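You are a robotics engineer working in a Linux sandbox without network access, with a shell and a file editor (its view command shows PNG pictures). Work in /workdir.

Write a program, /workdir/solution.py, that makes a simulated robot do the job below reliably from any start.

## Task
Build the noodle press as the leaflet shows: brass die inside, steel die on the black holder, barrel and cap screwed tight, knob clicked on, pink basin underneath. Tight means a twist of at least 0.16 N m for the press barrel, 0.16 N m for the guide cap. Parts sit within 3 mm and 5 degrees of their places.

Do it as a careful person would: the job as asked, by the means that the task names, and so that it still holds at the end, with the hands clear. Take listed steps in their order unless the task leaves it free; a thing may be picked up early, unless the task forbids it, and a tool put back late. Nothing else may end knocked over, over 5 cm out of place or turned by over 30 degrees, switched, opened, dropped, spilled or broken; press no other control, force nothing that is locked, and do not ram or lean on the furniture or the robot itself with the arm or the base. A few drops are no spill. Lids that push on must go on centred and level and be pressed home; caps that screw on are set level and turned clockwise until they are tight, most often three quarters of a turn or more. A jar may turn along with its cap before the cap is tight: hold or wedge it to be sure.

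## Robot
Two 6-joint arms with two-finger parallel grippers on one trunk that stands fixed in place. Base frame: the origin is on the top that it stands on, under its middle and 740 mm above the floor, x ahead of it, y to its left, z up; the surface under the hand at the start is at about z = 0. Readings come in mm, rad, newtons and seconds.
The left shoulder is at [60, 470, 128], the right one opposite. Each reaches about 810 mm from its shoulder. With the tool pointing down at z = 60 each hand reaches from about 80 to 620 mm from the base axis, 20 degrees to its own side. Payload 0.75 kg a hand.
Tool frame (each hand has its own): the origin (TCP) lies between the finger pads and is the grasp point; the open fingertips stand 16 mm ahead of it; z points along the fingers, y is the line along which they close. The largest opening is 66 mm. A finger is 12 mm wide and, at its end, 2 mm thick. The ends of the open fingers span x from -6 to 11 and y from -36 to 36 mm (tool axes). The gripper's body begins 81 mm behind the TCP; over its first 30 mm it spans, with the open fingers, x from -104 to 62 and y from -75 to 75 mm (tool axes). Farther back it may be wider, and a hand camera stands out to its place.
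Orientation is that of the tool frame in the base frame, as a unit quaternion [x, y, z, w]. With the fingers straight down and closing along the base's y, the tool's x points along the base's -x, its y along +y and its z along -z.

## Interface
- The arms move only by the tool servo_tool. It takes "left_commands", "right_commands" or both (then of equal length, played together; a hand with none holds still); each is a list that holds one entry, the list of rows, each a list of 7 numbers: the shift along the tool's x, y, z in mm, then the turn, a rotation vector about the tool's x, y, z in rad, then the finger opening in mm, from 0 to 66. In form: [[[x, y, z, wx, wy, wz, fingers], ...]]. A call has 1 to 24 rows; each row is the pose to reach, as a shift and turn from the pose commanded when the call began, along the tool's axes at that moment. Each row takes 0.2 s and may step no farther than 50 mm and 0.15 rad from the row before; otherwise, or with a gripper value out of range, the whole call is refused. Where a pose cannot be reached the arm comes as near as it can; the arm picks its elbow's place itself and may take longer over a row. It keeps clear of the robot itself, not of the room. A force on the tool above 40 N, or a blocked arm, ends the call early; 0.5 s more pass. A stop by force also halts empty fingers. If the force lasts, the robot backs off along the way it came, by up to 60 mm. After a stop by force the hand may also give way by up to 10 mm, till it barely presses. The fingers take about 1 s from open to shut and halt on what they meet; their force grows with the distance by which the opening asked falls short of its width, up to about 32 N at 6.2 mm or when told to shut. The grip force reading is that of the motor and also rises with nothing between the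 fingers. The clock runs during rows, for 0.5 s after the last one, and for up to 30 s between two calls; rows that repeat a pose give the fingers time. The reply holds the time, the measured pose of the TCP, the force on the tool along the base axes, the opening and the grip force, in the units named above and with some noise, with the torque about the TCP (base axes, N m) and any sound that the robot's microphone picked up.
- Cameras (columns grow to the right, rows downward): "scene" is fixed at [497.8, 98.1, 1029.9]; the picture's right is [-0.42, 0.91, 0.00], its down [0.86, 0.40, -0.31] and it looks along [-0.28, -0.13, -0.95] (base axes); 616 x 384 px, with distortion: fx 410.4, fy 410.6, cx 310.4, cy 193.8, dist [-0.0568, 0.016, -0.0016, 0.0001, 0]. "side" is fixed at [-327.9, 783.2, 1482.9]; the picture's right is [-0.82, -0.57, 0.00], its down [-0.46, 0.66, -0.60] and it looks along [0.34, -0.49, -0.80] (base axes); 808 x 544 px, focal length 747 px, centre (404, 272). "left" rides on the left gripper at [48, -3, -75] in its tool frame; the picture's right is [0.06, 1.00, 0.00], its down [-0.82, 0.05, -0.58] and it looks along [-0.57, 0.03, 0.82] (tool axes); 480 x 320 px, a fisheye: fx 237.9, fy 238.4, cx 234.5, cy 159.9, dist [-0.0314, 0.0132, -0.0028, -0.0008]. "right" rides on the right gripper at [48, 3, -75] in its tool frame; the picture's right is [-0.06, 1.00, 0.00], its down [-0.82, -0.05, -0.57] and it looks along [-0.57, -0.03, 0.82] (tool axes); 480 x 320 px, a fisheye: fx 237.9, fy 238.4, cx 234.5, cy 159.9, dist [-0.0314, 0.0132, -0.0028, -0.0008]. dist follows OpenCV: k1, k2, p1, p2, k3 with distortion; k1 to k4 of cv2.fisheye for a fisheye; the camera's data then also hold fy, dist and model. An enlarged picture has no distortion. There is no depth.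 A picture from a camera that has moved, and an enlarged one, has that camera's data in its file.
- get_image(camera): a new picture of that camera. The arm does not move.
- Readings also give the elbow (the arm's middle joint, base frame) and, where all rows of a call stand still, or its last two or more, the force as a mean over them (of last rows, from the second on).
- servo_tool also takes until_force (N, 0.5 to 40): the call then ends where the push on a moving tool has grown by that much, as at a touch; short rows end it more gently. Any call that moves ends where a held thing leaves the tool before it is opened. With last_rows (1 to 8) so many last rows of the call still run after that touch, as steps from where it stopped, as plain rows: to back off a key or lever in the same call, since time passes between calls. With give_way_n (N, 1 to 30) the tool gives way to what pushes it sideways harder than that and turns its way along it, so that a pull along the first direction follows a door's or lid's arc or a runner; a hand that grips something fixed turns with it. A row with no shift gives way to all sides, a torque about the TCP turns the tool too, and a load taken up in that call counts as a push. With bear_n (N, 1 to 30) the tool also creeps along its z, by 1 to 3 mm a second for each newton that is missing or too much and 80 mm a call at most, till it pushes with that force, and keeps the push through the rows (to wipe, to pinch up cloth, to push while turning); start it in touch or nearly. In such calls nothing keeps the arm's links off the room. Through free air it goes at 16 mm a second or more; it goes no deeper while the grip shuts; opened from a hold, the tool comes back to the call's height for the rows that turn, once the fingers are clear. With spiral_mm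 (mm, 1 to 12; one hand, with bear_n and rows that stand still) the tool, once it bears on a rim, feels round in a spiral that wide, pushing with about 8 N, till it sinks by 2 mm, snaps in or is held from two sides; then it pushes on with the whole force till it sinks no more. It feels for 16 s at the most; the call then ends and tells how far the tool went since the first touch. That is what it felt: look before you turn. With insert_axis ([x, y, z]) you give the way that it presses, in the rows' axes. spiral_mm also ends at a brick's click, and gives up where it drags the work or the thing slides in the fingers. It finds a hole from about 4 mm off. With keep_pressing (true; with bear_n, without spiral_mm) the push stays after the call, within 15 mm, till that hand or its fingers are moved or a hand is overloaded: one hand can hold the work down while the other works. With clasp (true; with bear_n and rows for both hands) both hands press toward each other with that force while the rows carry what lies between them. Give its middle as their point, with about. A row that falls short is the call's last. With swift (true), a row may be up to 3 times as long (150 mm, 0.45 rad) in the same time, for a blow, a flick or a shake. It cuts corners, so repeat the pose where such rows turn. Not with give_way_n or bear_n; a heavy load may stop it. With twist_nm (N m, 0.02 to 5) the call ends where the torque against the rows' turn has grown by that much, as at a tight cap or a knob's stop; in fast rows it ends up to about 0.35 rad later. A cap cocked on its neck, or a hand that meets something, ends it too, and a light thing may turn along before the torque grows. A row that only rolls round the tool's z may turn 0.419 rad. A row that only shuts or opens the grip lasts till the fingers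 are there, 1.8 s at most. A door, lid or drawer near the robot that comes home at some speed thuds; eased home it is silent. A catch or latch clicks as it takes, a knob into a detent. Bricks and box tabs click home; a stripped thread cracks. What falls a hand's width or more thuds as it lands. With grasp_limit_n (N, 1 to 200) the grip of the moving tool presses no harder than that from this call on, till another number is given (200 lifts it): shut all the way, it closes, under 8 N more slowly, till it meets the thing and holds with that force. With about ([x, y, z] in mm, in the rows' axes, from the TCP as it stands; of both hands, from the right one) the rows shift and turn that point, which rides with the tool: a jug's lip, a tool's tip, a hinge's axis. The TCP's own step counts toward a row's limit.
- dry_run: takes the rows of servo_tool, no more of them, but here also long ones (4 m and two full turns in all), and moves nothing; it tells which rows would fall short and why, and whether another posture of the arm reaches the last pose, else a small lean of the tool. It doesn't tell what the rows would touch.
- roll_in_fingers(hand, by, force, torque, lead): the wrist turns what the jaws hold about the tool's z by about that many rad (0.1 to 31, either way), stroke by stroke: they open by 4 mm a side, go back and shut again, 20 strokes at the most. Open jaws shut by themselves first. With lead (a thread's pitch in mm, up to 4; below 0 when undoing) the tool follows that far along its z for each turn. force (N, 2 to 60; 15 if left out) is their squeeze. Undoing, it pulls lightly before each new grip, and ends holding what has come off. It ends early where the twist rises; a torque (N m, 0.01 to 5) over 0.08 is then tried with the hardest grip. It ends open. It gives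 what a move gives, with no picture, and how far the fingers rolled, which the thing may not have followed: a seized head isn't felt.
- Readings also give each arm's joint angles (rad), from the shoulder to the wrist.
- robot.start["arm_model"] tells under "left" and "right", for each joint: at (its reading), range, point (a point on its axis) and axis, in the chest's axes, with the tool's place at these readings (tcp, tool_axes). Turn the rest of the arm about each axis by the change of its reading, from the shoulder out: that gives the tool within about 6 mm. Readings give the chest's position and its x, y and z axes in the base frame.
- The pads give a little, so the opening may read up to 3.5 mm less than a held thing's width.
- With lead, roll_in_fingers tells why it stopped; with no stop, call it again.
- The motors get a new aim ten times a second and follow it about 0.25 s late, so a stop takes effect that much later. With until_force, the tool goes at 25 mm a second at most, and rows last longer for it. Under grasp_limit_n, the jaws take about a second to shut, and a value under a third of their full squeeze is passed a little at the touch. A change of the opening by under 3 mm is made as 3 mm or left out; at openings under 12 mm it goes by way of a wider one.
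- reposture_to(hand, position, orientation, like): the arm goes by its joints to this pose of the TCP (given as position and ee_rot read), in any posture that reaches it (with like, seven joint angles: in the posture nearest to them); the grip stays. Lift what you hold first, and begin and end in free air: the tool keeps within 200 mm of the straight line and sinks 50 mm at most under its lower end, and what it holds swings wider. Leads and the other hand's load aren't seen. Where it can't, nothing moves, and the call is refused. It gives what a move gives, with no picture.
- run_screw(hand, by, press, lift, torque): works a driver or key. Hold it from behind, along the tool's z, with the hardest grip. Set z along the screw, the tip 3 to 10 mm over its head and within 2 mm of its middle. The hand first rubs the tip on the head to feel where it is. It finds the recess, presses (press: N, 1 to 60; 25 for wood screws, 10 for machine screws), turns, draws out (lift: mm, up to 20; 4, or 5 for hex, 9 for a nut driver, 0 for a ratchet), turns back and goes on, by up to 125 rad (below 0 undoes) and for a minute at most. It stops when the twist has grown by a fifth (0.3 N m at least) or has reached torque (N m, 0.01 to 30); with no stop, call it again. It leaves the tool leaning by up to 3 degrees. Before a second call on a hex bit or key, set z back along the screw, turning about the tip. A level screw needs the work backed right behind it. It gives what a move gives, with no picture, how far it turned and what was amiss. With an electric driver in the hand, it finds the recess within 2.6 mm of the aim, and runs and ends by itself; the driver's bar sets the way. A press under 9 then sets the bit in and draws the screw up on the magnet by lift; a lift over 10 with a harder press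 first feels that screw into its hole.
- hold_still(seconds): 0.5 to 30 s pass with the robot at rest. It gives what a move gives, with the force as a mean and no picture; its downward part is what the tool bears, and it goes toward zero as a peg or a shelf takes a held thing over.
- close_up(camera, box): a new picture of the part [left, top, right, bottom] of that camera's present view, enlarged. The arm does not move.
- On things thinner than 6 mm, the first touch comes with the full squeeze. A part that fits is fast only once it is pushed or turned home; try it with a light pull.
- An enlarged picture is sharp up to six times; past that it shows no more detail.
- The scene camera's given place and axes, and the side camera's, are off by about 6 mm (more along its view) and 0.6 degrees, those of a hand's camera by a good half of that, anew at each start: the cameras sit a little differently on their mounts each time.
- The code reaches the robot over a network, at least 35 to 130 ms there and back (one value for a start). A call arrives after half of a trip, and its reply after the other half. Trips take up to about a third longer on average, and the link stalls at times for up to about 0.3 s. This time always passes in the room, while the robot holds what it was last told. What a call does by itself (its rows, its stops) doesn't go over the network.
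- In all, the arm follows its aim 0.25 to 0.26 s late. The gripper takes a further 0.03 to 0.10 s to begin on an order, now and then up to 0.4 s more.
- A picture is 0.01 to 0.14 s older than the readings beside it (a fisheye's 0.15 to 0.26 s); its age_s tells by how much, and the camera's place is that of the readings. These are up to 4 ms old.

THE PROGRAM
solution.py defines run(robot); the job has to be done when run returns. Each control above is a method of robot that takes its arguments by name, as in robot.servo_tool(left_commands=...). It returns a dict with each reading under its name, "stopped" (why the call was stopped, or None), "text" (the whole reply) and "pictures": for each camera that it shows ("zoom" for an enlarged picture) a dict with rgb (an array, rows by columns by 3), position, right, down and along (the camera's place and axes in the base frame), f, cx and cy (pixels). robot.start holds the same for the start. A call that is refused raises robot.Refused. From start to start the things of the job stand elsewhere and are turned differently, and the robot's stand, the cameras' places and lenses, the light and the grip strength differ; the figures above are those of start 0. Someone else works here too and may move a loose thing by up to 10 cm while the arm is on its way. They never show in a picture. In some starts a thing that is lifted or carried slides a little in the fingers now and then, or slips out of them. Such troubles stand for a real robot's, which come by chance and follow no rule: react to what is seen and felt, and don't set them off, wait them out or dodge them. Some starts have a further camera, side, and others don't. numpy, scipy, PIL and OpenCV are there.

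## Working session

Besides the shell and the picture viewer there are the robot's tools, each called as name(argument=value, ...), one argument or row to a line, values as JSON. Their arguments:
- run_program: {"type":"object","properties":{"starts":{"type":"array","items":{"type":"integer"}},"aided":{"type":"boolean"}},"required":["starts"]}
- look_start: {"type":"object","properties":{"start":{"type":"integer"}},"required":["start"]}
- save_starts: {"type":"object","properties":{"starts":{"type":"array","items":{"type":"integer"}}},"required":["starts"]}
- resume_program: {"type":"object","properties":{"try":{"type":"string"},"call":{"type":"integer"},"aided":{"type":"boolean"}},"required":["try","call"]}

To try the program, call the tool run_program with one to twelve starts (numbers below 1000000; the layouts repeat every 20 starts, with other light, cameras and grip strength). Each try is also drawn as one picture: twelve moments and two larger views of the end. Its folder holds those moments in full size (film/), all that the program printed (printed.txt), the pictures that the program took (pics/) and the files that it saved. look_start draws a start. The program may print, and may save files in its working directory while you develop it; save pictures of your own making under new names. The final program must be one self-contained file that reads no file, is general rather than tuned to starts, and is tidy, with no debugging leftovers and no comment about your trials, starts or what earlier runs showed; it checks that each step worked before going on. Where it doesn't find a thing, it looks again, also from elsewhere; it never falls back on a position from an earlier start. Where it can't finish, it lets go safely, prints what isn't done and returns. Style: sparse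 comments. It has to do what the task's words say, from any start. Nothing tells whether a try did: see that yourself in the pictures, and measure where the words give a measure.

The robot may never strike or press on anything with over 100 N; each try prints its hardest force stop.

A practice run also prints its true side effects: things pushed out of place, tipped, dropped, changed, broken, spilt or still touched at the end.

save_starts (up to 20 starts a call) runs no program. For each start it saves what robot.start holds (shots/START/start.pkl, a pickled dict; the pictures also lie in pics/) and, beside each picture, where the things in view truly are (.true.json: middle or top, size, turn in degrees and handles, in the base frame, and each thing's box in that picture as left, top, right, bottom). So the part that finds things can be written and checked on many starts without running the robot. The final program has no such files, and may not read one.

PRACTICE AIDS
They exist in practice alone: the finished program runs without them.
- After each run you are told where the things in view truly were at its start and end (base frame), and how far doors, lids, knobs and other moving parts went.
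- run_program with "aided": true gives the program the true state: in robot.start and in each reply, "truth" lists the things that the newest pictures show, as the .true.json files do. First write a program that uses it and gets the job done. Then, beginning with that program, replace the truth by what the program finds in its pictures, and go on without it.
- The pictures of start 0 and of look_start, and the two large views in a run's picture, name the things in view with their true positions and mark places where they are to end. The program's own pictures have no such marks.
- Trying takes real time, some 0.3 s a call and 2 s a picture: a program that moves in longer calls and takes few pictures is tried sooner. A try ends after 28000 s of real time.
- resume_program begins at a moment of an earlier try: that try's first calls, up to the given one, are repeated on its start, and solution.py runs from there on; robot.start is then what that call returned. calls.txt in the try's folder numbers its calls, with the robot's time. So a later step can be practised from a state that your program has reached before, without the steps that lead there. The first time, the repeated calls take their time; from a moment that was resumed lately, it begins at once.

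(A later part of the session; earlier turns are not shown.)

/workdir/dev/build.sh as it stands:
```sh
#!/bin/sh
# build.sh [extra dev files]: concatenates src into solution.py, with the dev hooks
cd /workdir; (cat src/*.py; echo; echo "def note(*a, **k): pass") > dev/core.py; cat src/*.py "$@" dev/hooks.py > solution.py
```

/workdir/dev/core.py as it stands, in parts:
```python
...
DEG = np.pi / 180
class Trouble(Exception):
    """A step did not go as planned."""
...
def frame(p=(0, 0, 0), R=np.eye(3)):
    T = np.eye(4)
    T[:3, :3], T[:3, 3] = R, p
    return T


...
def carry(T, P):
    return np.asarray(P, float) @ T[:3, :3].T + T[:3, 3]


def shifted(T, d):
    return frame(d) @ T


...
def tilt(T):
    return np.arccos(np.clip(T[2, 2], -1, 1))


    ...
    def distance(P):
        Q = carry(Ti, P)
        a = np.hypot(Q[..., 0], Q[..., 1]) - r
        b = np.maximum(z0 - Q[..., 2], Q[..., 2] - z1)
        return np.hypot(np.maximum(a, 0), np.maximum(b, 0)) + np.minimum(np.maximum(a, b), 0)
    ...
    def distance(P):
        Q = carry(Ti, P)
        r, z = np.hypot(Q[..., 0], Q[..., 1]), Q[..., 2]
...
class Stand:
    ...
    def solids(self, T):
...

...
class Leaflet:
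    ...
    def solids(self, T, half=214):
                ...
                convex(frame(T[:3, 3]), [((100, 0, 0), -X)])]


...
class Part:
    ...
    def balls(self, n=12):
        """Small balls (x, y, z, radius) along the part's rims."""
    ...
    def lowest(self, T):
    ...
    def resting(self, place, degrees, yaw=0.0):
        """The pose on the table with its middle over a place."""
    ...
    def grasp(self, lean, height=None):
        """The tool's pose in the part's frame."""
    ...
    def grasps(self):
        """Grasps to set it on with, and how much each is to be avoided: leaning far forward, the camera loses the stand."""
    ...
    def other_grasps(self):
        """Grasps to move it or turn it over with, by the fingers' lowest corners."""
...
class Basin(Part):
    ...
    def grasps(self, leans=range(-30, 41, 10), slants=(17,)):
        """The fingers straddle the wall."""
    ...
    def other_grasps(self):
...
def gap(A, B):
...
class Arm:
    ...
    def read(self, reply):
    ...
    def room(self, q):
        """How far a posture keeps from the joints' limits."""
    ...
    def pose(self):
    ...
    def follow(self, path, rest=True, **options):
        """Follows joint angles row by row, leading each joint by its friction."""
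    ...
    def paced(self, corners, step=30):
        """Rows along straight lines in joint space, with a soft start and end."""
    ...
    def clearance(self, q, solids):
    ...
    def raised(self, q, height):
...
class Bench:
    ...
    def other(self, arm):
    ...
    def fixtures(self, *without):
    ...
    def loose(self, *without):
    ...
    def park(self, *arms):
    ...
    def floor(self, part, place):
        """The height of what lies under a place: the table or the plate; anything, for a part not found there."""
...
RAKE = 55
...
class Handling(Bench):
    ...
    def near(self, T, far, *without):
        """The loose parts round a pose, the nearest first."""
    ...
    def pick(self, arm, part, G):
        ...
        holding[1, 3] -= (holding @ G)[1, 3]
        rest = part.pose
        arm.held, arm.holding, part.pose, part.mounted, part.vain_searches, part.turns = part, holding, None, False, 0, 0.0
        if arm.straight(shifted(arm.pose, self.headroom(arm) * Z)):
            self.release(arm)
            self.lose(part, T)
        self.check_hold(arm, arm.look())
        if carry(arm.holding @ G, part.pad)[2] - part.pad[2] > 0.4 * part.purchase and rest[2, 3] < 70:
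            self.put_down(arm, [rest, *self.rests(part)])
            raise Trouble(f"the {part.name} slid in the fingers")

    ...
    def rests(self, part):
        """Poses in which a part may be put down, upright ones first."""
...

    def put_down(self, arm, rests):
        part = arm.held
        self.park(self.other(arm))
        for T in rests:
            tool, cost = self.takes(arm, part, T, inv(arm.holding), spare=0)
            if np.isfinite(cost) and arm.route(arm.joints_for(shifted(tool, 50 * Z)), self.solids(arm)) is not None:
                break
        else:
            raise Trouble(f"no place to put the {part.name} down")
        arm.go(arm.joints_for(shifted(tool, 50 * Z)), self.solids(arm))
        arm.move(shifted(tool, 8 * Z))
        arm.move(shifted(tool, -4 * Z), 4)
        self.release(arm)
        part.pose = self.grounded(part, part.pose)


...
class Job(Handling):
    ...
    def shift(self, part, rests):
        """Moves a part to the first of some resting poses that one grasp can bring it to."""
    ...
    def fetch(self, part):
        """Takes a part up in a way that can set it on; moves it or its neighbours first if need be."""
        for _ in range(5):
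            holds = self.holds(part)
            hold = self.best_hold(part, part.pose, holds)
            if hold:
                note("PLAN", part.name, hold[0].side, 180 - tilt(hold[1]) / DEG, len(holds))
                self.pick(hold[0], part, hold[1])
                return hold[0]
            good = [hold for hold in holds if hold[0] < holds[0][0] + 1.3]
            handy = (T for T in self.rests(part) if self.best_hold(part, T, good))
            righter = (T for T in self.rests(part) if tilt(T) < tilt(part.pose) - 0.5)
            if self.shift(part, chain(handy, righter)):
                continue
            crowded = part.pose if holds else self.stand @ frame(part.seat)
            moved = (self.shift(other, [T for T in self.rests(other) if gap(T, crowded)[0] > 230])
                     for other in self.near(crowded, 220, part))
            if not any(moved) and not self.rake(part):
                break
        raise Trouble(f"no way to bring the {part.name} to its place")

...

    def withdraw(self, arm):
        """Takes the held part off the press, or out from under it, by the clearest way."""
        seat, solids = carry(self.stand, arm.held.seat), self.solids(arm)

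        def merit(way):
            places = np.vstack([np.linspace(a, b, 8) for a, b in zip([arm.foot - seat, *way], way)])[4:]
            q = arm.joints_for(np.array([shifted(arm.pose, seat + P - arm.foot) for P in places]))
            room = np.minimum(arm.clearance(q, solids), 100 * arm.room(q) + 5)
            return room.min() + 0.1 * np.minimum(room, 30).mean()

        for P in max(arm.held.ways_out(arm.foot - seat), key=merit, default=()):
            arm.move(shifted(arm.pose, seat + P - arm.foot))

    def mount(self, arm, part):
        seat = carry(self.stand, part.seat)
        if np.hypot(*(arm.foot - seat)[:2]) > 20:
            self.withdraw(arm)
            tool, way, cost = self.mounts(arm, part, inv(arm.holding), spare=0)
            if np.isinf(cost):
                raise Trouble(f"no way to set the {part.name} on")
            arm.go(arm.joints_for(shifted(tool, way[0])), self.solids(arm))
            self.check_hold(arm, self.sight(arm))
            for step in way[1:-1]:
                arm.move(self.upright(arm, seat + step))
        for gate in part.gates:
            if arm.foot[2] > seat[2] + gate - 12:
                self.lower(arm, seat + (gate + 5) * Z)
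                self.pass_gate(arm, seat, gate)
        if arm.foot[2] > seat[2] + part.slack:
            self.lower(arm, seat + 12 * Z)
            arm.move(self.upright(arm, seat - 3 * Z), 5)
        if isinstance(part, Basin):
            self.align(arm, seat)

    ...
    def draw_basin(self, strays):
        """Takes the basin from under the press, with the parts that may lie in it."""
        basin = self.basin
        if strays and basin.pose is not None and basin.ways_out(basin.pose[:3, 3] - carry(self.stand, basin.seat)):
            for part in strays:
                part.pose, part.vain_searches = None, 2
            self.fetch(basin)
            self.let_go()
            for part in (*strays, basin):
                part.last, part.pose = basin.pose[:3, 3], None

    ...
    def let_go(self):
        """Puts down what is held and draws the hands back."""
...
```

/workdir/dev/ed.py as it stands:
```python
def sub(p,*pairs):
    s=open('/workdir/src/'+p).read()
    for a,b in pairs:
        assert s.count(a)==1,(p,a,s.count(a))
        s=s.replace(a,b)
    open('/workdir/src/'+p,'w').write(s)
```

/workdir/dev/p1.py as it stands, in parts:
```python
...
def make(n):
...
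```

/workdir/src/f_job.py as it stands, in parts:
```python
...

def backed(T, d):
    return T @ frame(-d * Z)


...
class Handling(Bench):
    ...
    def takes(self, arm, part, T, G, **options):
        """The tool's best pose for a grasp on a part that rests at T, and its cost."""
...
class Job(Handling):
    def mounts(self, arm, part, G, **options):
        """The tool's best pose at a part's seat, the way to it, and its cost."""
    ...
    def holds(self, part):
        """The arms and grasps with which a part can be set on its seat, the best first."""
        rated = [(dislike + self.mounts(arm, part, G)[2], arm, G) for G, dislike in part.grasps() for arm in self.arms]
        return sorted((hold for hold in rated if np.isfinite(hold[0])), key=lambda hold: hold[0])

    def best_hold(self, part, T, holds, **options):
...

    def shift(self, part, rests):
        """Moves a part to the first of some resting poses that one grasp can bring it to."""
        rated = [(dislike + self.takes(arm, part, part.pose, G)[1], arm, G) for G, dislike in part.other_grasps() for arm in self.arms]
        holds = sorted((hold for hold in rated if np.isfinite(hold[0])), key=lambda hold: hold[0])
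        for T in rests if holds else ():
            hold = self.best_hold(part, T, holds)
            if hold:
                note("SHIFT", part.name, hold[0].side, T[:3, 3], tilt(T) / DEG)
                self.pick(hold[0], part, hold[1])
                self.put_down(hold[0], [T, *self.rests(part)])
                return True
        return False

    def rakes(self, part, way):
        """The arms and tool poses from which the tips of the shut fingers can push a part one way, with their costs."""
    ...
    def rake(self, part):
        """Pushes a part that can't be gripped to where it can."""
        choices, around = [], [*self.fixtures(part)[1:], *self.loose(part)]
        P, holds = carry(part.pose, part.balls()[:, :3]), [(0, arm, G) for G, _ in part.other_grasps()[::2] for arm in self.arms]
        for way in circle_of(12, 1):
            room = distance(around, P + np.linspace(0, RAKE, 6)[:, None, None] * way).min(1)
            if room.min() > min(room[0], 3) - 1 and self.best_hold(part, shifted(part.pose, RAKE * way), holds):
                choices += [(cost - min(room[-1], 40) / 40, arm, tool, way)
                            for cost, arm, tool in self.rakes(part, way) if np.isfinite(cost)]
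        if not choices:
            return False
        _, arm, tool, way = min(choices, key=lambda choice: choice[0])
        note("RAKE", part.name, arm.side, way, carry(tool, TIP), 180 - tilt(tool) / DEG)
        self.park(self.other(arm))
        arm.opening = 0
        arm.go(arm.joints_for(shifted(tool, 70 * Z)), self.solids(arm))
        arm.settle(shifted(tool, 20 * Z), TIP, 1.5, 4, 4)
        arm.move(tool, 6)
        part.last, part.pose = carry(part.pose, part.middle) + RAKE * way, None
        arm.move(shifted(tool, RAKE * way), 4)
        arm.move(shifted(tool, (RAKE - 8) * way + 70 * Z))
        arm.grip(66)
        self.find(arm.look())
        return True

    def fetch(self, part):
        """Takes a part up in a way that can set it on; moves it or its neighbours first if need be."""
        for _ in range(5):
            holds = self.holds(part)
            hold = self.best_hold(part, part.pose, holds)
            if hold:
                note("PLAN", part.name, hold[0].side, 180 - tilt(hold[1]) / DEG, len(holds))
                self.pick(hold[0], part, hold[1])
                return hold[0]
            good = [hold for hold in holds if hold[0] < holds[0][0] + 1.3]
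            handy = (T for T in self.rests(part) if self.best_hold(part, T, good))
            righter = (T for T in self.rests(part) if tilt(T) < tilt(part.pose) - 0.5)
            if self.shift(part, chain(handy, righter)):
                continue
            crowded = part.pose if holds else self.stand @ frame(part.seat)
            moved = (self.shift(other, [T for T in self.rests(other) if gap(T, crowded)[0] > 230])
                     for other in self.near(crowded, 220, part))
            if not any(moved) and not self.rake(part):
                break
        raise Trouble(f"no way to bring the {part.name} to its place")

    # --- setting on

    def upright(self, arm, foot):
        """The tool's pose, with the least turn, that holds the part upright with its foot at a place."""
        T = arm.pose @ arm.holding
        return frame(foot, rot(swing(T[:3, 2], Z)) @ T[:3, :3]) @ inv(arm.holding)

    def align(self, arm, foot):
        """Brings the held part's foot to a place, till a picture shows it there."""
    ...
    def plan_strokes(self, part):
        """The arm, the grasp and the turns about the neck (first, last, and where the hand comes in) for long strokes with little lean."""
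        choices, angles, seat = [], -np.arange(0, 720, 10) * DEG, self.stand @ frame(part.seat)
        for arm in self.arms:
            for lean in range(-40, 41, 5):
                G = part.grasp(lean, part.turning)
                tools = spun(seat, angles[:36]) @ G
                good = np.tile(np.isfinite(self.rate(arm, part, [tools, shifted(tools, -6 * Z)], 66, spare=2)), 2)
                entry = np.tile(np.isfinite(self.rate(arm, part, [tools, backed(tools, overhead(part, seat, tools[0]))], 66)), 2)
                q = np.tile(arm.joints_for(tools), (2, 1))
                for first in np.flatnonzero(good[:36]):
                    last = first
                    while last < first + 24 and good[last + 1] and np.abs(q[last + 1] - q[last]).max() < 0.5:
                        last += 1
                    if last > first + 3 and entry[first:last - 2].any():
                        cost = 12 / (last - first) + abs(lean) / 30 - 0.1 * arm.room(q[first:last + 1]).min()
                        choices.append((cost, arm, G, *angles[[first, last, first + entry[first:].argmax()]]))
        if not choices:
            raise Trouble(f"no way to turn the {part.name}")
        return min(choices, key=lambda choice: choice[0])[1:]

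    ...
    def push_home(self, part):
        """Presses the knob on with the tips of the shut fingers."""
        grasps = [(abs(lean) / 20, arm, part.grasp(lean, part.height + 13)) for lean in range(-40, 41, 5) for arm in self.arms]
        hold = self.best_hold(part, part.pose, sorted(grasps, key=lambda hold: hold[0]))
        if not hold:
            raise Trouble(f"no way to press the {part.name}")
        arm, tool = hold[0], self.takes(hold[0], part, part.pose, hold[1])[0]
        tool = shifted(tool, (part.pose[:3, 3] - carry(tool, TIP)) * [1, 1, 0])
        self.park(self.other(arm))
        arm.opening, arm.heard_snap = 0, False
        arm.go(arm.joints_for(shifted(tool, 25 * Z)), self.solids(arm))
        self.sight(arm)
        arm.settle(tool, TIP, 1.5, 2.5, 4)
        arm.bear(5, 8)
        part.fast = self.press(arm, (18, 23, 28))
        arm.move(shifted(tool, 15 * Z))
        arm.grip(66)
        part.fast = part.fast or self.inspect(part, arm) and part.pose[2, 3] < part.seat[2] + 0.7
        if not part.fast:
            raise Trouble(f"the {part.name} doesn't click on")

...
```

run_program(
  starts=[364,365,366,367,368,369,370,371],
  aided=true,
)

```text
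start 364: the program ran to its end; ended at 876 s after 652 calls; force stops 0; side effects: none; picture: runs/060_start364/film.png
truly, at the start (base frame, mm): noodle basin middle [314.0, 367.0, 24.0], turned 6.0 degrees; fine die middle [516.0, -264.0, 8.0], turned 95.0 degrees; coarse die middle [365.0, -159.0, 8.0], turned -118.0 degrees; press plunger middle [212.0, -371.0, 63.0], turned 83.0 degrees; press barrel middle [205.0, 166.0, 27.0], turned -1.0 degrees; guide cap middle [368.0, -259.0, 11.0], turned -41.0 degrees; wooden knob middle [146.0, -261.0, 18.0], turned -63.0 degrees; leaflet middle [573.0, -4.0, 133.0], turned -93.0 degrees
truly, at the end (base frame, mm): noodle basin middle [318.0, 9.0, 28.0], turned -31.0 degrees; fine die middle [317.0, 11.0, 96.0], turned -120.0 degrees; coarse die middle [352.0, -99.0, 21.0], turned -82.0 degrees; press plunger middle [316.0, 10.0, 166.0], turned 11.0 degrees; press barrel middle [317.0, 10.0, 128.0], turned 48.0 degrees; guide cap middle [317.0, 10.0, 168.0], turned 170.0 degrees; wooden knob middle [316.0, 10.0, 230.0], turned -153.0 degrees
146 Setback: the steel die slipped out of the fingers (injected at [ 348. -100.   30.])
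175 Setback: the brass die slipped out of the fingers (injected at [ 514. -266.  164.])
205 Setback: the right arm has no clear way
296 Setback: the barrel slipped out of the fingers (injected at [209. 125. 140.])
The press is built.

start 365: the program ran to its end; ended at 1435 s after 1025 calls; force stops 0; side effects: none; picture: runs/060_start365/film.png
truly, at the start (base frame, mm): noodle basin middle [1.0, 266.0, 24.0], turned -147.0 degrees; fine die middle [173.0, -392.0, 8.0], turned -178.0 degrees; coarse die middle [107.0, -188.0, 8.0], turned 178.0 degrees; press plunger middle [350.0, -274.0, 63.0], turned -6.0 degrees; press barrel middle [300.0, 342.0, 27.0], turned 145.0 degrees; guide cap middle [217.0, -282.0, 11.0], turned 105.0 degrees; wooden knob middle [126.0, -314.0, 18.0], turned -72.0 degrees; leaflet middle [479.0, 91.0, 133.0], turned -90.0 degrees
truly, at the end (base frame, mm): noodle basin middle [217.0, 11.0, 28.0], turned -61.0 degrees; coarse die middle [252.0, -97.0, 21.0], turned 120.0 degrees; press plunger middle [218.0, 11.0, 166.0], turned 92.0 degrees; press barrel middle [217.0, 10.0, 128.0], turned 49.0 degrees; guide cap middle [217.0, 10.0, 168.0], turned -176.0 degrees; wooden knob middle [218.0, 11.0, 230.0], turned 76.0 degrees
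91 Setback: the basin slipped out of the fingers (injected at [138. 142. 105.])
167 Setback: the basin doesn't sit right
474 Setback: the cap slipped out of the fingers (injected at [ 246. -215.  118.])
635 Setback: the knob slipped out of the fingers (injected at [210. -11. 308.])
729 Setback: not found: knob
The press is built.

start 366: the program ran to its end; ended at 861 s after 634 calls; force stops 0; side effects: none; picture: runs/060_start366/film.png
truly, at the start (base frame, mm): noodle basin middle [226.0, 213.0, 24.0], turned 59.0 degrees; fine die middle [570.0, -356.0, 8.0], turned -123.0 degrees; coarse die middle [419.0, -193.0, 8.0], turned 26.0 degrees; press plunger middle [105.0, -122.0, 63.0], turned 72.0 degrees; press barrel middle [424.0, 185.0, 27.0], turned 96.0 degrees; guide cap middle [370.0, -308.0, 11.0], turned 167.0 degrees; wooden knob middle [379.0, -432.0, 18.0], turned -27.0 degrees; leaflet middle [610.0, -42.0, 133.0], turned -87.0 degrees
truly, at the end (base frame, mm): noodle basin middle [368.0, 10.0, 28.0], turned 67.0 degrees; fine die middle [367.0, 9.0, 96.0], turned -100.0 degrees; coarse die middle [402.0, -98.0, 21.0], turned 77.0 degrees; press plunger middle [367.0, 11.0, 166.0], turned -17.0 degrees; press barrel middle [367.0, 10.0, 128.0], turned -147.0 degrees; guide cap middle [367.0, 10.0, 168.0], turned 179.0 degrees; wooden knob middle [367.0, 11.0, 230.0], turned 63.0 degrees
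79 Setback: the basin slipped out of the fingers (injected at [345. 122.  89.])
164 Setback: the steel die slipped out of the fingers (injected at [407. -96.  32.])
236 Setback: the barrel slipped out of the fingers (injected at [416.  60. 197.])
The press is built.

start 367: the program ran to its end; ended at 894 s after 684 calls; force stops 0; side effects: none; picture: runs/060_start367/film.png
truly, at the start (base frame, mm): noodle basin middle [124.0, 254.0, 24.0], turned -155.0 degrees; fine die middle [266.0, -282.0, 8.0], turned -153.0 degrees; coarse die middle [281.0, -207.0, 8.0], turned -124.0 degrees; press plunger middle [244.0, -424.0, 63.0], turned 75.0 degrees; press barrel middle [297.0, 237.0, 27.0], turned 83.0 degrees; guide cap middle [-27.0, -192.0, 11.0], turned -117.0 degrees; wooden knob middle [458.0, -292.0, 18.0], turned 67.0 degrees; leaflet middle [483.0, 33.0, 133.0], turned -91.0 degrees
truly, at the end (base frame, mm): noodle basin middle [217.0, 10.0, 28.0], turned -129.0 degrees; coarse die middle [253.0, -97.0, 21.0], turned 99.0 degrees; press plunger middle [218.0, 11.0, 166.0], turned 176.0 degrees; press barrel middle [217.0, 10.0, 128.0], turned 10.0 degrees; guide cap middle [217.0, 10.0, 168.0], turned -166.0 degrees; wooden knob middle [218.0, 11.0, 230.0], turned 176.0 degrees
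142 Setback: the steel die slipped out of the fingers (injected at [ 285. -170.   92.])
390 Setback: the plunger slipped out of the fingers (injected at [ 283. -381.  155.])
484 Setback: the cap slipped out of the fingers (injected at [   2. -154.  126.])
The press is built.

start 368: the program ran to its end; ended at 1233 s after 867 calls; force stops 0; side effects: none; picture: runs/060_start368/film.png
truly, at the start (base frame, mm): noodle basin middle [174.0, 69.0, 24.0], turned 169.0 degrees; fine die middle [236.0, -198.0, 8.0], turned 80.0 degrees; coarse die middle [402.0, -275.0, 8.0], turned -23.0 degrees; press plunger middle [511.0, -259.0, 63.0], turned -11.0 degrees; press barrel middle [387.0, 205.0, 27.0], turned 139.0 degrees; guide cap middle [389.0, -184.0, 11.0], turned 20.0 degrees; wooden knob middle [620.0, -215.0, 18.0], turned 138.0 degrees; leaflet middle [625.0, 109.0, 133.0], turned -88.0 degrees
truly, at the end (base frame, mm): noodle basin middle [368.0, 9.0, 28.0], turned -165.0 degrees; coarse die middle [403.0, -98.0, 21.0], turned 30.0 degrees; press plunger middle [367.0, 10.0, 166.0], turned -122.0 degrees; press barrel middle [367.0, 10.0, 128.0], turned -141.0 degrees; guide cap middle [367.0, 10.0, 168.0], turned 98.0 degrees; wooden knob middle [367.0, 10.0, 230.0], turned 168.0 degrees
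165 Setback: the brass die slipped out of the fingers (injected at [310. -91. 134.])
242 Setback: the barrel slipped out of the fingers (injected at [404. 135. 114.])
431 Setback: the plunger slipped out of the fingers (injected at [ 520. -207.  150.])
549 Setback: no way to bring the plunger to its place
The press is built.

start 369: the program ran to its end; ended at 1258 s after 845 calls; force stops 0; side effects: np plunger was dropped, not set down; np barrel was dropped, not set down; np fine was dropped, not set down; picture: runs/060_start369/film.png
truly, at the start (base frame, mm): noodle basin middle [205.0, 264.0, 24.0], turned -132.0 degrees; fine die middle [314.0, -407.0, 8.0], turned 92.0 degrees; coarse die middle [290.0, -319.0, 8.0], turned 160.0 degrees; press plunger middle [356.0, -263.0, 63.0], turned 83.0 degrees; press barrel middle [390.0, 123.0, 27.0], turned -86.0 degrees; guide cap middle [406.0, -388.0, 11.0], turned -45.0 degrees; wooden knob middle [14.0, -226.0, 18.0], turned -167.0 degrees; leaflet middle [584.0, 1.0, 133.0], turned -90.0 degrees
truly, at the end (base frame, mm): noodle basin middle [317.0, -40.0, 28.0], turned -138.0 degrees; coarse die middle [352.0, -147.0, 21.0], turned -150.0 degrees; press plunger middle [316.0, -41.0, 166.0], turned -157.0 degrees; press barrel middle [317.0, -40.0, 128.0], turned 35.0 degrees; guide cap middle [317.0, -40.0, 168.0], turned -75.0 degrees; wooden knob middle [316.0, -41.0, 230.0], turned 93.0 degrees
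130 Setback: the steel die is not where it should be
195 Setback: the brass die slipped out of the fingers (injected at [ 360. -309.  181.])
272 Setback: the barrel slipped out of the fingers (injected at [319. -46. 314.])
439 Setback: the plunger slipped out of the fingers (injected at [ 362. -162.  242.])
593 Setback: no way to bring the plunger to its place
The press is built.

start 370: the program ran to its end; ended at 593 s after 430 calls; force stops 0; side effects: none; picture: runs/060_start370/film.png
truly, at the start (base frame, mm): noodle basin middle [103.0, 213.0, 24.0], turned -13.0 degrees; fine die middle [254.0, -162.0, 8.0], turned -7.0 degrees; coarse die middle [362.0, -215.0, 8.0], turned -155.0 degrees; press plunger middle [329.0, -297.0, 63.0], turned 49.0 degrees; press barrel middle [302.0, 331.0, 27.0], turned -160.0 degrees; guide cap middle [173.0, -222.0, 11.0], turned 142.0 degrees; wooden knob middle [227.0, -350.0, 18.0], turned 125.0 degrees; leaflet middle [481.0, 60.0, 133.0], turned -90.0 degrees
truly, at the end (base frame, mm): noodle basin middle [218.0, 63.0, 28.0], turned 16.0 degrees; fine die middle [162.0, 3.0, 12.0], turned 91.0 degrees; coarse die middle [253.0, -48.0, 21.0], turned -151.0 degrees; press plunger middle [329.0, -297.0, 63.0], turned 49.0 degrees; press barrel middle [302.0, 331.0, 27.0], turned -160.0 degrees; guide cap middle [173.0, -222.0, 11.0], turned 142.0 degrees; wooden knob middle [227.0, -350.0, 18.0], turned 125.0 degrees
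99 Setback: the basin slipped out of the fingers (injected at [190. 172.  39.])
223 Setback: the brass die is not where it should be
257 Setback: the brass die slipped out of the fingers (injected at [219.  39. 121.])
309 Setback: no way to bring the basin to its place
326 Setback: no way to bring the basin to its place
341 Setback: no way to bring the basin to its place
369 Setback: no way to bring the basin to its place
386 Setback: no way to bring the basin to its place
401 Setback: no way to bring the basin to its place
416 Setback: no way to bring the basin to its place
431 Setback: no way to bring the basin to its place
Stopped: no way to bring the basin to its place
Not done: basin, brass die, barrel, plunger, cap, knob

start 371: the program ran to its end; ended at 1487 s after 886 calls; force stops 0; side effects: np plunger was dropped, not set down; np coarse was dropped, not set down; picture: runs/060_start371/film.png
truly, at the start (base frame, mm): noodle basin middle [125.0, 164.0, 24.0], turned -48.0 degrees; fine die middle [251.0, -144.0, 8.0], turned -72.0 degrees; coarse die middle [77.0, -129.0, 8.0], turned 152.0 degrees; press plunger middle [199.0, -238.0, 63.0], turned 178.0 degrees; press barrel middle [396.0, 190.0, 27.0], turned -49.0 degrees; guide cap middle [492.0, -213.0, 11.0], turned 20.0 degrees; wooden knob middle [287.0, -279.0, 18.0], turned 0.0 degrees; leaflet middle [578.0, 59.0, 133.0], turned -91.0 degrees
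truly, at the end (base frame, mm): noodle basin middle [318.0, 60.0, 28.0], turned -11.0 degrees; fine die middle [317.0, 60.0, 96.0], turned -50.0 degrees; coarse die middle [352.0, -48.0, 21.0], turned -87.0 degrees; press plunger middle [443.0, 153.0, 14.0], turned 151.0 degrees; press barrel middle [317.0, 60.0, 128.0], turned 72.0 degrees; guide cap middle [492.0, -213.0, 11.0], turned 20.0 degrees; wooden knob middle [123.0, 240.0, 18.0], turned -30.0 degrees
175 Setback: the steel die slipped out of the fingers (injected at [ 76. -97. 263.])
276 Setback: the way to the plunger is too tight
324 Setback: the plunger slipped out of the fingers (injected at [389. 156. 201.])
605 Setback: no way to bring the plunger to its place
611 Setback: no way to bring the plunger to its place
633 Setback: no way to bring the plunger to its place
658 Setback: no way to bring the plunger to its place
679 Setback: no way to bring the plunger to its place
799 Setback: no way to bring the plunger to its place
827 Setback: no way to bring the plunger to its place
847 Setback: no way to bring the plunger to its place
867 Setback: no way to bring the plunger to its place
887 Setback: no way to bring the plunger to its place
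Stopped: no way to bring the plunger to its place
Not done: plunger, cap, knob
```

```bash
cd /workdir && for r in 371 368 369; do echo == $r; grep -E "SHIFT|RAKE|PLAN plunger|TROUBLE|TRUTH.*plunger" runs/060_start$r/log.txt | sed -e "s/'name': //; s/'foot_top_z.*//" | awk '$1>320' | cut -c1-130 | head -32; done
```

```text
== 371
322 TROUBLE the plunger slipped out of the fingers (injected at [389. 156. 201.])
582 RAKE plunger left [-0.5   0.87  0.  ] [480.36 124.47  21.3 ] 25.00
603 TROUBLE no way to bring the plunger to its place
604 TRUTH {'press plunger', 'centre': [455.0, 152.0, 14.0], 'yaw': 140.0, 'tilt': 98, 
609 TROUBLE no way to bring the plunger to its place
610 TRUTH {'press plunger', 'centre': [455.0, 152.0, 14.0], 'yaw': 140.0, 'tilt': 98, 
631 TROUBLE no way to bring the plunger to its place
632 TRUTH {'press plunger', 'centre': [455.0, 152.0, 14.0], 'yaw': 140.0, 'tilt': 98, 
656 TROUBLE no way to bring the plunger to its place
657 TRUTH {'press plunger', 'centre': [455.0, 152.0, 14.0], 'yaw': 140.0, 'tilt': 98, 
677 TROUBLE no way to bring the plunger to its place
678 TRUTH {'press plunger', 'centre': [455.0, 152.0, 14.0], 'yaw': 140.0, 'tilt': 98, 
698 RAKE plunger left [-0.5   0.87  0.  ] [466.91 132.83  27.69] 25.00
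729 RAKE plunger left [-0.5   0.87  0.  ] [467.26 132.54  27.69] 25.00
754 RAKE plunger left [-0.87  0.5   0.  ] [470.8  146.86  21.3 ] 25.00
774 RAKE plunger left [0. 1. 0.] [442.55 136.97  27.69] 25.00
797 TROUBLE no way to bring the plunger to its place
798 TRUTH {'press plunger', 'centre': [443.0, 153.0, 14.0], 'yaw': 151.0, 'tilt': 98, 
825 TROUBLE no way to bring the plunger to its place
826 TRUTH {'press plunger', 'centre': [443.0, 153.0, 14.0], 'yaw': 151.0, 'tilt': 98, 
845 TROUBLE no way to bring the plunger to its place
846 TRUTH {'press plunger', 'centre': [443.0, 153.0, 14.0], 'yaw': 151.0, 'tilt': 98, 
865 TROUBLE no way to bring the plunger to its place
866 TRUTH {'press plunger', 'centre': [443.0, 153.0, 14.0], 'yaw': 151.0, 'tilt': 98, 
885 TROUBLE no way to bring the plunger to its place
886 TRUTH {'press plunger', 'centre': [443.0, 153.0, 14.0], 'yaw': 151.0, 'tilt': 98, 
== 368
413 PLAN plunger right 30.00 60
429 TROUBLE the plunger slipped out of the fingers (injected at [ 520. -207.  150.])
430 TRUTH {'press plunger', 'centre': [606.0, -283.0, 13.0], 'yaw': 86.0, 'tilt': 98, 
443 SHIFT knob right [ 240. -240.    0.] 0.00
463 SHIFT cap right [240. 260.   0.] 0.00
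484 RAKE plunger right [-0. -1.  0.] [ 611.73 -234.65    6.  ] 25.00
508 RAKE plunger right [-0. -1.  0.] [ 611.94 -240.92    6.  ] 25.00
536 RAKE plunger right [-0. -1.  0.] [ 610.19 -247.42    6.  ] 25.00
547 TROUBLE no way to bring the plunger to its place
548 TRUTH {'press plunger', 'centre': [601.0, -319.0, 13.0], 'yaw': 72.0, 'tilt': 98, 
561 RAKE plunger right [-0.87 -0.5   0.  ] [ 633.25 -306.16    6.  ] 25.00
590 SHIFT plunger right [120. 140.   0.] 0.00
611 PLAN plunger left 35.00 60
668 TRUTH {'press plunger', 'centre': [366.0, 10.0, 166.0], 'yaw': -122.0, 'tilt': 0, 
== 369
420 PLAN plunger right 15.00 65
437 TROUBLE the plunger slipped out of the fingers (injected at [ 362. -162.  242.])
438 TRUTH {'press plunger', 'centre': [432.0, -172.0, 13.0], 'yaw': 145.0, 'tilt': 98, 
468 SHIFT cap right [240. 240.   0.] 0.00
490 RAKE plunger right [-0. -1.  0.] [ 431.23 -137.62   10.  ] 25.00
514 RAKE plunger right [-0.5  -0.87  0.  ] [ 451.53 -177.05   21.3 ] 25.00
541 RAKE plunger right [-0.5  -0.87  0.  ] [ 462.31 -179.27    6.  ] 25.00
566 RAKE plunger right [-0. -1.  0.] [ 434.42 -213.66    6.  ] 0.00
591 TROUBLE no way to bring the plunger to its place
592 TRUTH {'press plunger', 'centre': [440.0, -277.0, 13.0], 'yaw': 107.0, 'tilt': 98, 
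602 RAKE plunger right [-0. -1.  0.] [ 440.44 -255.57    6.  ] 0.00
617 SHIFT plunger right [ 260. -340.    0.] 0.00
638 PLAN plunger right 15.00 65
684 TRUTH {'press plunger', 'centre': [316.0, -40.0, 166.0], 'yaw': -157.0, 'tilt': 0, 
```

```bash
cd /workdir; cat dev/p1.py; cat dev/p8.py | head -30
```

```text
# offline planner check on all layouts
from util import *
from l2 import NK
import time
from multiprocessing import Pool
from r1 import NAMES
NK.update({0:(322,62),1:(171,60),2:(267,10),3:(369,11),4:(318,9),5:(220,10),6:(370,10),7:(220,12),8:(369,9),9:(319,-40),10:(217,60),19:(317,10)})
L=pickle.load(open('dev/layouts.pkl','rb'))
def make(n):
    class R: start=pickle.load(open(f'shots/{n}/start.pkl','rb'))
    j=Job(R); j.stand=frame((*NK[n],0)); T=L[n]
    j.backdrop=Leaflet().solids(frame(np.array(T['leaflet']['centre'])*[1,1,0],rot((T['leaflet']['yaw']+90)*DEG*Z)),220)
    for p in j.parts:
        t=T[NAMES[p.name]]; p.pose=p.resting(t['centre'],t['tilt'],t['yaw']*DEG)
    for a in j.arms: a.motor=a.park.copy()
    return j
def one(n):
    j=make(n); row=[]; t=time.time()
    for p in j.parts:
        holds=j.holds(p); h=j.best_hold(p,p.pose,holds)
        if h:
            c=[x[0] for x in holds if x[1] is h[0] and x[2] is h[1]][0]
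            row.append(f"{h[0].side[0]}{180-tilt(h[1])/DEG:3.0f} {j.takes(h[0],p,p.pose,h[1])[1]:.1f}+{c:.1f}")
        else: row.append(f"NONE {len(holds):3d}   ")
        p.pose=j.stand@frame(p.seat); p.mounted=True
        if p.tight:
            try: a,G,f,l,_=j.plan_strokes(p); row.append(f"[{a.side[0]}{180-tilt(G)/DEG:2.0f} {(f-l)/DEG:3.0f}]")
            except Trouble: row.append("[NONE]")
            p.pose=j.stand@frame(p.tight*Z); j.model.fixed.append(p)
    return f"{n:2d} "+" | ".join(row)+f" {time.time()-t:.0f}s"
if __name__=='__main__':
    with Pool(2) as P: print("\n".join(P.map(one,[int(a) for a in sys.argv[1:]] or range(20),1)))
from p1 import *
import core
def plan_only(j,part):
    class Done(Exception): pass
    got=[]
    def note(*a,**k):
        if a[0]=='RAKE': got.append(a[1:]); raise Done
    core.note=note
    try: j.rake(part)
    except Done: pass
    return got
j=make(18); j.stand=frame((173,60,0)); j.backdrop=Leaflet().solids(frame((437,110,0)),220)
for p in j.parts[:3]: p.pose=j.stand@frame(p.seat); p.mounted=True
b=j.parts[3]; b.pose=fits('049_start318')[264]['pose']; b.pose=j.grounded(b,b.pose); print(b.pose)
t=time.time(); print(plan_only(j,b),time.time()-t)
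for p in j.parts[4:]+j.parts[2:3]:
    for deg in p.tilts:
        for yaw in (0,90,45):
            if deg%180==0 and yaw: continue
            keep=p.pose,p.mounted; p.mounted=False
            for x in np.arange(250,400,1.):
                p.pose=p.resting((x,-90,0) if 0 else (x,180,0),deg,yaw*DEG)
                if distance(j.backdrop,carry(p.pose,p.balls(48)[:,:3])).min()<-2: break
            b.pose=b.resting((200,350,0),93)
            h=j.best_hold(p,p.pose,[(0,a,G) for G,_ in p.other_grasps() for a in j.arms]); t=time.time()
            print(p.name,deg,yaw,x,'grasp' if h else plan_only(j,p),round(time.time()-t))
            p.pose,p.mounted=keep
```

```bash
cd /workdir && python - <<'E'
import sys; sys.path.insert(0,'dev')
from ed import sub
s=open('src/f_job.py').read()
a=s.index("    def withdraw(self, arm):"); b=s.index("    def mount(self, arm, part):")
w=s[a:b]; s=s[:a]+s[b:]
s=s.replace("    def put_down(self, arm, rests):\n        part = arm.held\n        self.park(self.other(arm))\n",
 w+'''    def put_down(self, arm, rests):
        part = arm.held
        self.park(self.other(arm))
        self.withdraw(arm)
        if arm.clearance(arm.joints, self.solids(arm)) < 10:
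            arm.follow(arm.paced([arm.joints, arm.raised(arm.joints, 10)]))
''')
open('src/f_job.py','w').write(s)
sub('f_job.py',
('''                self.withdraw(arm)
                if arm.clearance(arm.joints, self.solids(arm)) < 10:
                    arm.follow(arm.paced([arm.joints, arm.raised(arm.joints, 10)]))
                self.put_down''','''                self.put_down'''),
('''            self.fetch(basin)
            self.let_go()
''','''            if not self.shift(basin, self.rests(basin)):
                raise Trouble("no way to take the basin out")
'''),
("for other in self.near(crowded, 220, part))","for other in self.near(crowded, 220))"))
E
sh dev/build.sh; cat > dev/p13.py <<'E'
# planner-only: random rests of a dropped part -> how fetch gets on
from p1 import *
import core
class Got(BaseException): pass
def case(args):
    k,i=args; r=np.random.default_rng(1000*k+i); n=int(r.integers(20)); j=make(n); part=j.parts[k]; story=[]
    home=carry(part.pose,part.middle)
    for p in j.parts[:k]:
        p.pose=j.stand@frame(p.tight*Z if p.tight else p.seat); p.mounted=p.fast=True
    part.pose=None; deg=DEGS[k][i%len(DEGS[k])]
    while True:
        place=home+r.uniform(0,1.1)*(j.stand[:3,3]-home)+r.normal(0,70,3)*[1,1,0]
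        T=part.resting(place*[1,1,0],deg,r.uniform(0,6.28)); T=shifted(T,(j.floor(part,carry(T,part.middle))-part.lowest(T))*Z)
        if place[0]>-40 and distance([*j.fixtures()[1:],*j.loose()],carry(T,part.balls(24)[:,:3])).min()>1 and distance([*j.fixtures()[1:],*j.loose()],carry(T,part.middle))>5: break
    part.pose=T
    def note(*a,**kw):
        if a[0]=='PLAN': raise Got
        if a[0]=='SHIFT': story.append(f"S{'' if a[1]==part.name else a[1][:3]}{a[4]:.0f}")
        if a[0]=='RAKE': story.append('R'); part.pose=shifted(part.pose,RAKE*a[3]); raise Trouble('raked')
    core.note=note
    def pick(arm,p,G): arm.held=p; p.mounted=False
    def put(arm,rests): arm.held.pose=rests[0]; arm.held=None
    j.pick,j.put_down=pick,put; t=time.time(); ok=False
    for attempt in range(4):
        try: j.fetch(part)
        except Got: ok=True; break
        except Trouble as e:
            if 'raked' not in str(e): story.append('X'); break
    return ok,len(story),f"{part.name} {i} L{n} t{deg} {(place-j.stand[:3,3])[:2].round()} {np.arctan2(T[1,2],T[0,2])/DEG:.0f}: {' '.join(story)} {'ok' if ok else 'FAIL'} {time.time()-t:.0f}s"
DEGS={1:(0,180,180,90),2:(0,180,180,90),3:(93,93,93,180),4:(98,),5:(0,180,180,90),6:(0,180,90,65)}
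if __name__=='__main__':
    ks=[int(c) for c in sys.argv[1]]; ids=range(int(sys.argv[2])) if len(sys.argv)==3 else [int(a) for a in sys.argv[3:]]
    with Pool(2) as P: res=P.map(case,[(k,i) for k in ks for i in ids],1)
    print(sum(r[0] for r in res),'of',len(res),'steps',np.bincount([r[1] for r in res]))
    print("\n".join(r[2] for r in res if not r[0] or r[1]>3 or len(sys.argv)>3))
E
time python dev/p13.py 4 30
```

```text
29 of 30 steps [ 0 18  5  4  0  1  2]
plunger 0 L17 t98 [-98.   2.] 103: Skno0 Scap0 R S98 S98 S0 ok 24s
plunger 8 L12 t98 [21. 64.] -169: X FAIL 3s
plunger 15 L8 t98 [ 128. -103.] 76: Scap0 Skno0 R S98 S98 S0 ok 23s
plunger 27 L14 t98 [-242. -276.] 118: R Scap0 Skno0 S98 S0 ok 33s
real	1m53.053s
user	3m22.459s
sys	0m1.422s
```

```bash
cd /workdir && python - <<'E'
import sys; sys.path.insert(0,'dev')
from ed import sub
s=open('src/f_job.py').read()
a=s.index("    def fetch(self, part):"); b=s.index("    # --- setting on")
s=s[:a]+'''    def clear(self, crowded, parts):
        """Moves one of some parts well away from a pose."""
        return any(self.shift(part, [T for T in self.rests(part) if gap(T, crowded)[0] > 230]) for part in parts)

    def make_way(self, part, holds):
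        """Moves a part, or else what hinders it, a step toward being taken with one of some holds."""
        rests, good = self.rests(part), [hold for hold in holds if hold[0] < holds[0][0] + 1.3]
        handy = (T for T in rests if self.best_hold(part, T, good))
        righter = [T for T in rests if tilt(T) < tilt(part.pose) - 0.5]
        turning = [hold for T in righter[:2] for hold in self.grips(part, T)]
        halfway = (T for T in rests if self.best_hold(part, T, turning))
        crowded = part.pose if holds else self.stand @ frame(part.seat)
        seated = [other for other in self.parts[:2] if other.mounted and gap(other.pose, crowded)[0] < 170]
        return (self.shift(part, chain(handy, righter, halfway)) or self.clear(crowded, self.near(crowded, 220))
                or self.rake(part) or self.clear(crowded, seated))

    def fetch(self, part):
        """Takes a part up in a way that can set it on."""
        for _ in range(6):
            holds = self.holds(part)
            hold = self.best_hold(part, part.pose, holds)
            if hold:
                note("PLAN", part.name, hold[0].side, 180 - tilt(hold[1]) / DEG, len(holds))
                self.pick(hold[0], part, hold[1])
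                return hold[0]
            if not self.make_way(part, holds):
                break
        raise Trouble(f"no way to bring the {part.name} to its place")

'''+s[b:]
open('src/f_job.py','w').write(s)
sub('f_job.py',
('''    def shift(self, part, rests):
        """Moves a part to the first of some resting poses that one grasp can bring it to."""
        rated = [(dislike + self.takes(arm, part, part.pose, G)[1], arm, G) for G, dislike in part.other_grasps() for arm in self.arms]
        holds = sorted((hold for hold in rated if np.isfinite(hold[0])), key=lambda hold: hold[0])
''','''    def grips(self, part, T):
        """The arms and grasps with which a part can be taken or left at a pose, the best first."""
        return ranked((dislike + self.takes(arm, part, T, G)[1], arm, G) for G, dislike in part.other_grasps() for arm in self.arms)

    def shift(self, part, rests):
        """Moves a part to the first of some resting poses that one grasp can bring it to."""
        holds = self.grips(part, part.pose)
'''),
('''        rated = [(dislike + self.mounts(arm, part, G)[2], arm, G) for G, dislike in part.grasps() for arm in self.arms]
        return sorted((hold for hold in rated if np.isfinite(hold[0])), key=lambda hold: hold[0])
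''','''        return ranked((dislike + self.mounts(arm, part, G)[2], arm, G) for G, dislike in part.grasps() for arm in self.arms)
'''),
('''        grasps = [(abs(lean) / 20, arm, part.grasp(lean, part.height + 13)) for lean in range(-40, 41, 5) for arm in self.arms]
        hold = self.best_hold(part, part.pose, sorted(grasps, key=lambda hold: hold[0]))
''','''        holds = ranked((abs(lean) / 20, arm, part.grasp(lean, part.height + 13)) for lean in range(-40, 41, 5) for arm in self.arms)
        hold = self.best_hold(part, part.pose, holds)
'''),
("turning = [hold for T in righter[:2] for hold in self.grips(part, T)]","turning = ranked(hold for T in righter[:2] for hold in self.grips(part, T))"),
('''def backed(T, d):''','''def ranked(choices):
    """Those of some choices, each led by its cost, that are possible: the cheapest first."""
    return sorted((choice for choice in choices if np.isfinite(choice[0])), key=lambda choice: choice[0])


def backed(T, d):'''),
('''                choices += [(cost - min(room[-1], 40) / 40, arm, tool, way)
                            for cost, arm, tool in self.rakes(part, way) if np.isfinite(cost)]
        if not choices:
            return False
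        _, arm, tool, way = min(choices, key=lambda choice: choice[0])
''','''                choices += ranked((cost - min(room[-1], 40) / 40, arm, tool, way) for cost, arm, tool in self.rakes(part, way))
        if not choices:
            return False
        _, arm, tool, way = ranked(choices)[0]
'''),
("        return min(choices, key=lambda choice: choice[0])[1:]","        return ranked(choices)[0][1:]"))
E
sh dev/build.sh; time python dev/p13.py 4 60
```

```text
59 of 60 steps [ 0 31 17  7  3  2]
plunger 0 L17 t98 [-98.   2.] 103: Skno0 Scap0 R S98 S0 ok 26s
plunger 15 L8 t98 [ 128. -103.] 76: Scap0 Skno0 R S98 S0 ok 26s
plunger 37 L1 t98 [-110. -198.] 104: Skno0 R S98 S0 ok 21s
plunger 42 L16 t98 [-174.  -69.] -157: Skno0 R S98 S0 ok 35s
plunger 45 L1 t98 [-170. -190.] 130: Skno0 R S98 S0 ok 26s
plunger 57 L13 t98 [140. -73.] -96: Sbas0 Sste0 X FAIL 10s
real	5m28.169s
user	10m48.892s
sys	0m2.207s
```

```bash
cd /workdir && time python dev/p13.py 2356 32
```

```text
127 of 128 steps [72 49  5  1  1]
cap 17 L1 t180 [-80. -40.] 48: Skno0 Sbas0 Sste0 X FAIL 12s
real	5m0.716s
user	9m49.711s
sys	0m7.258s
```

```bash
cd /workdir; sh dev/build.sh dev/inject.py
```

```text
(no output)
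```

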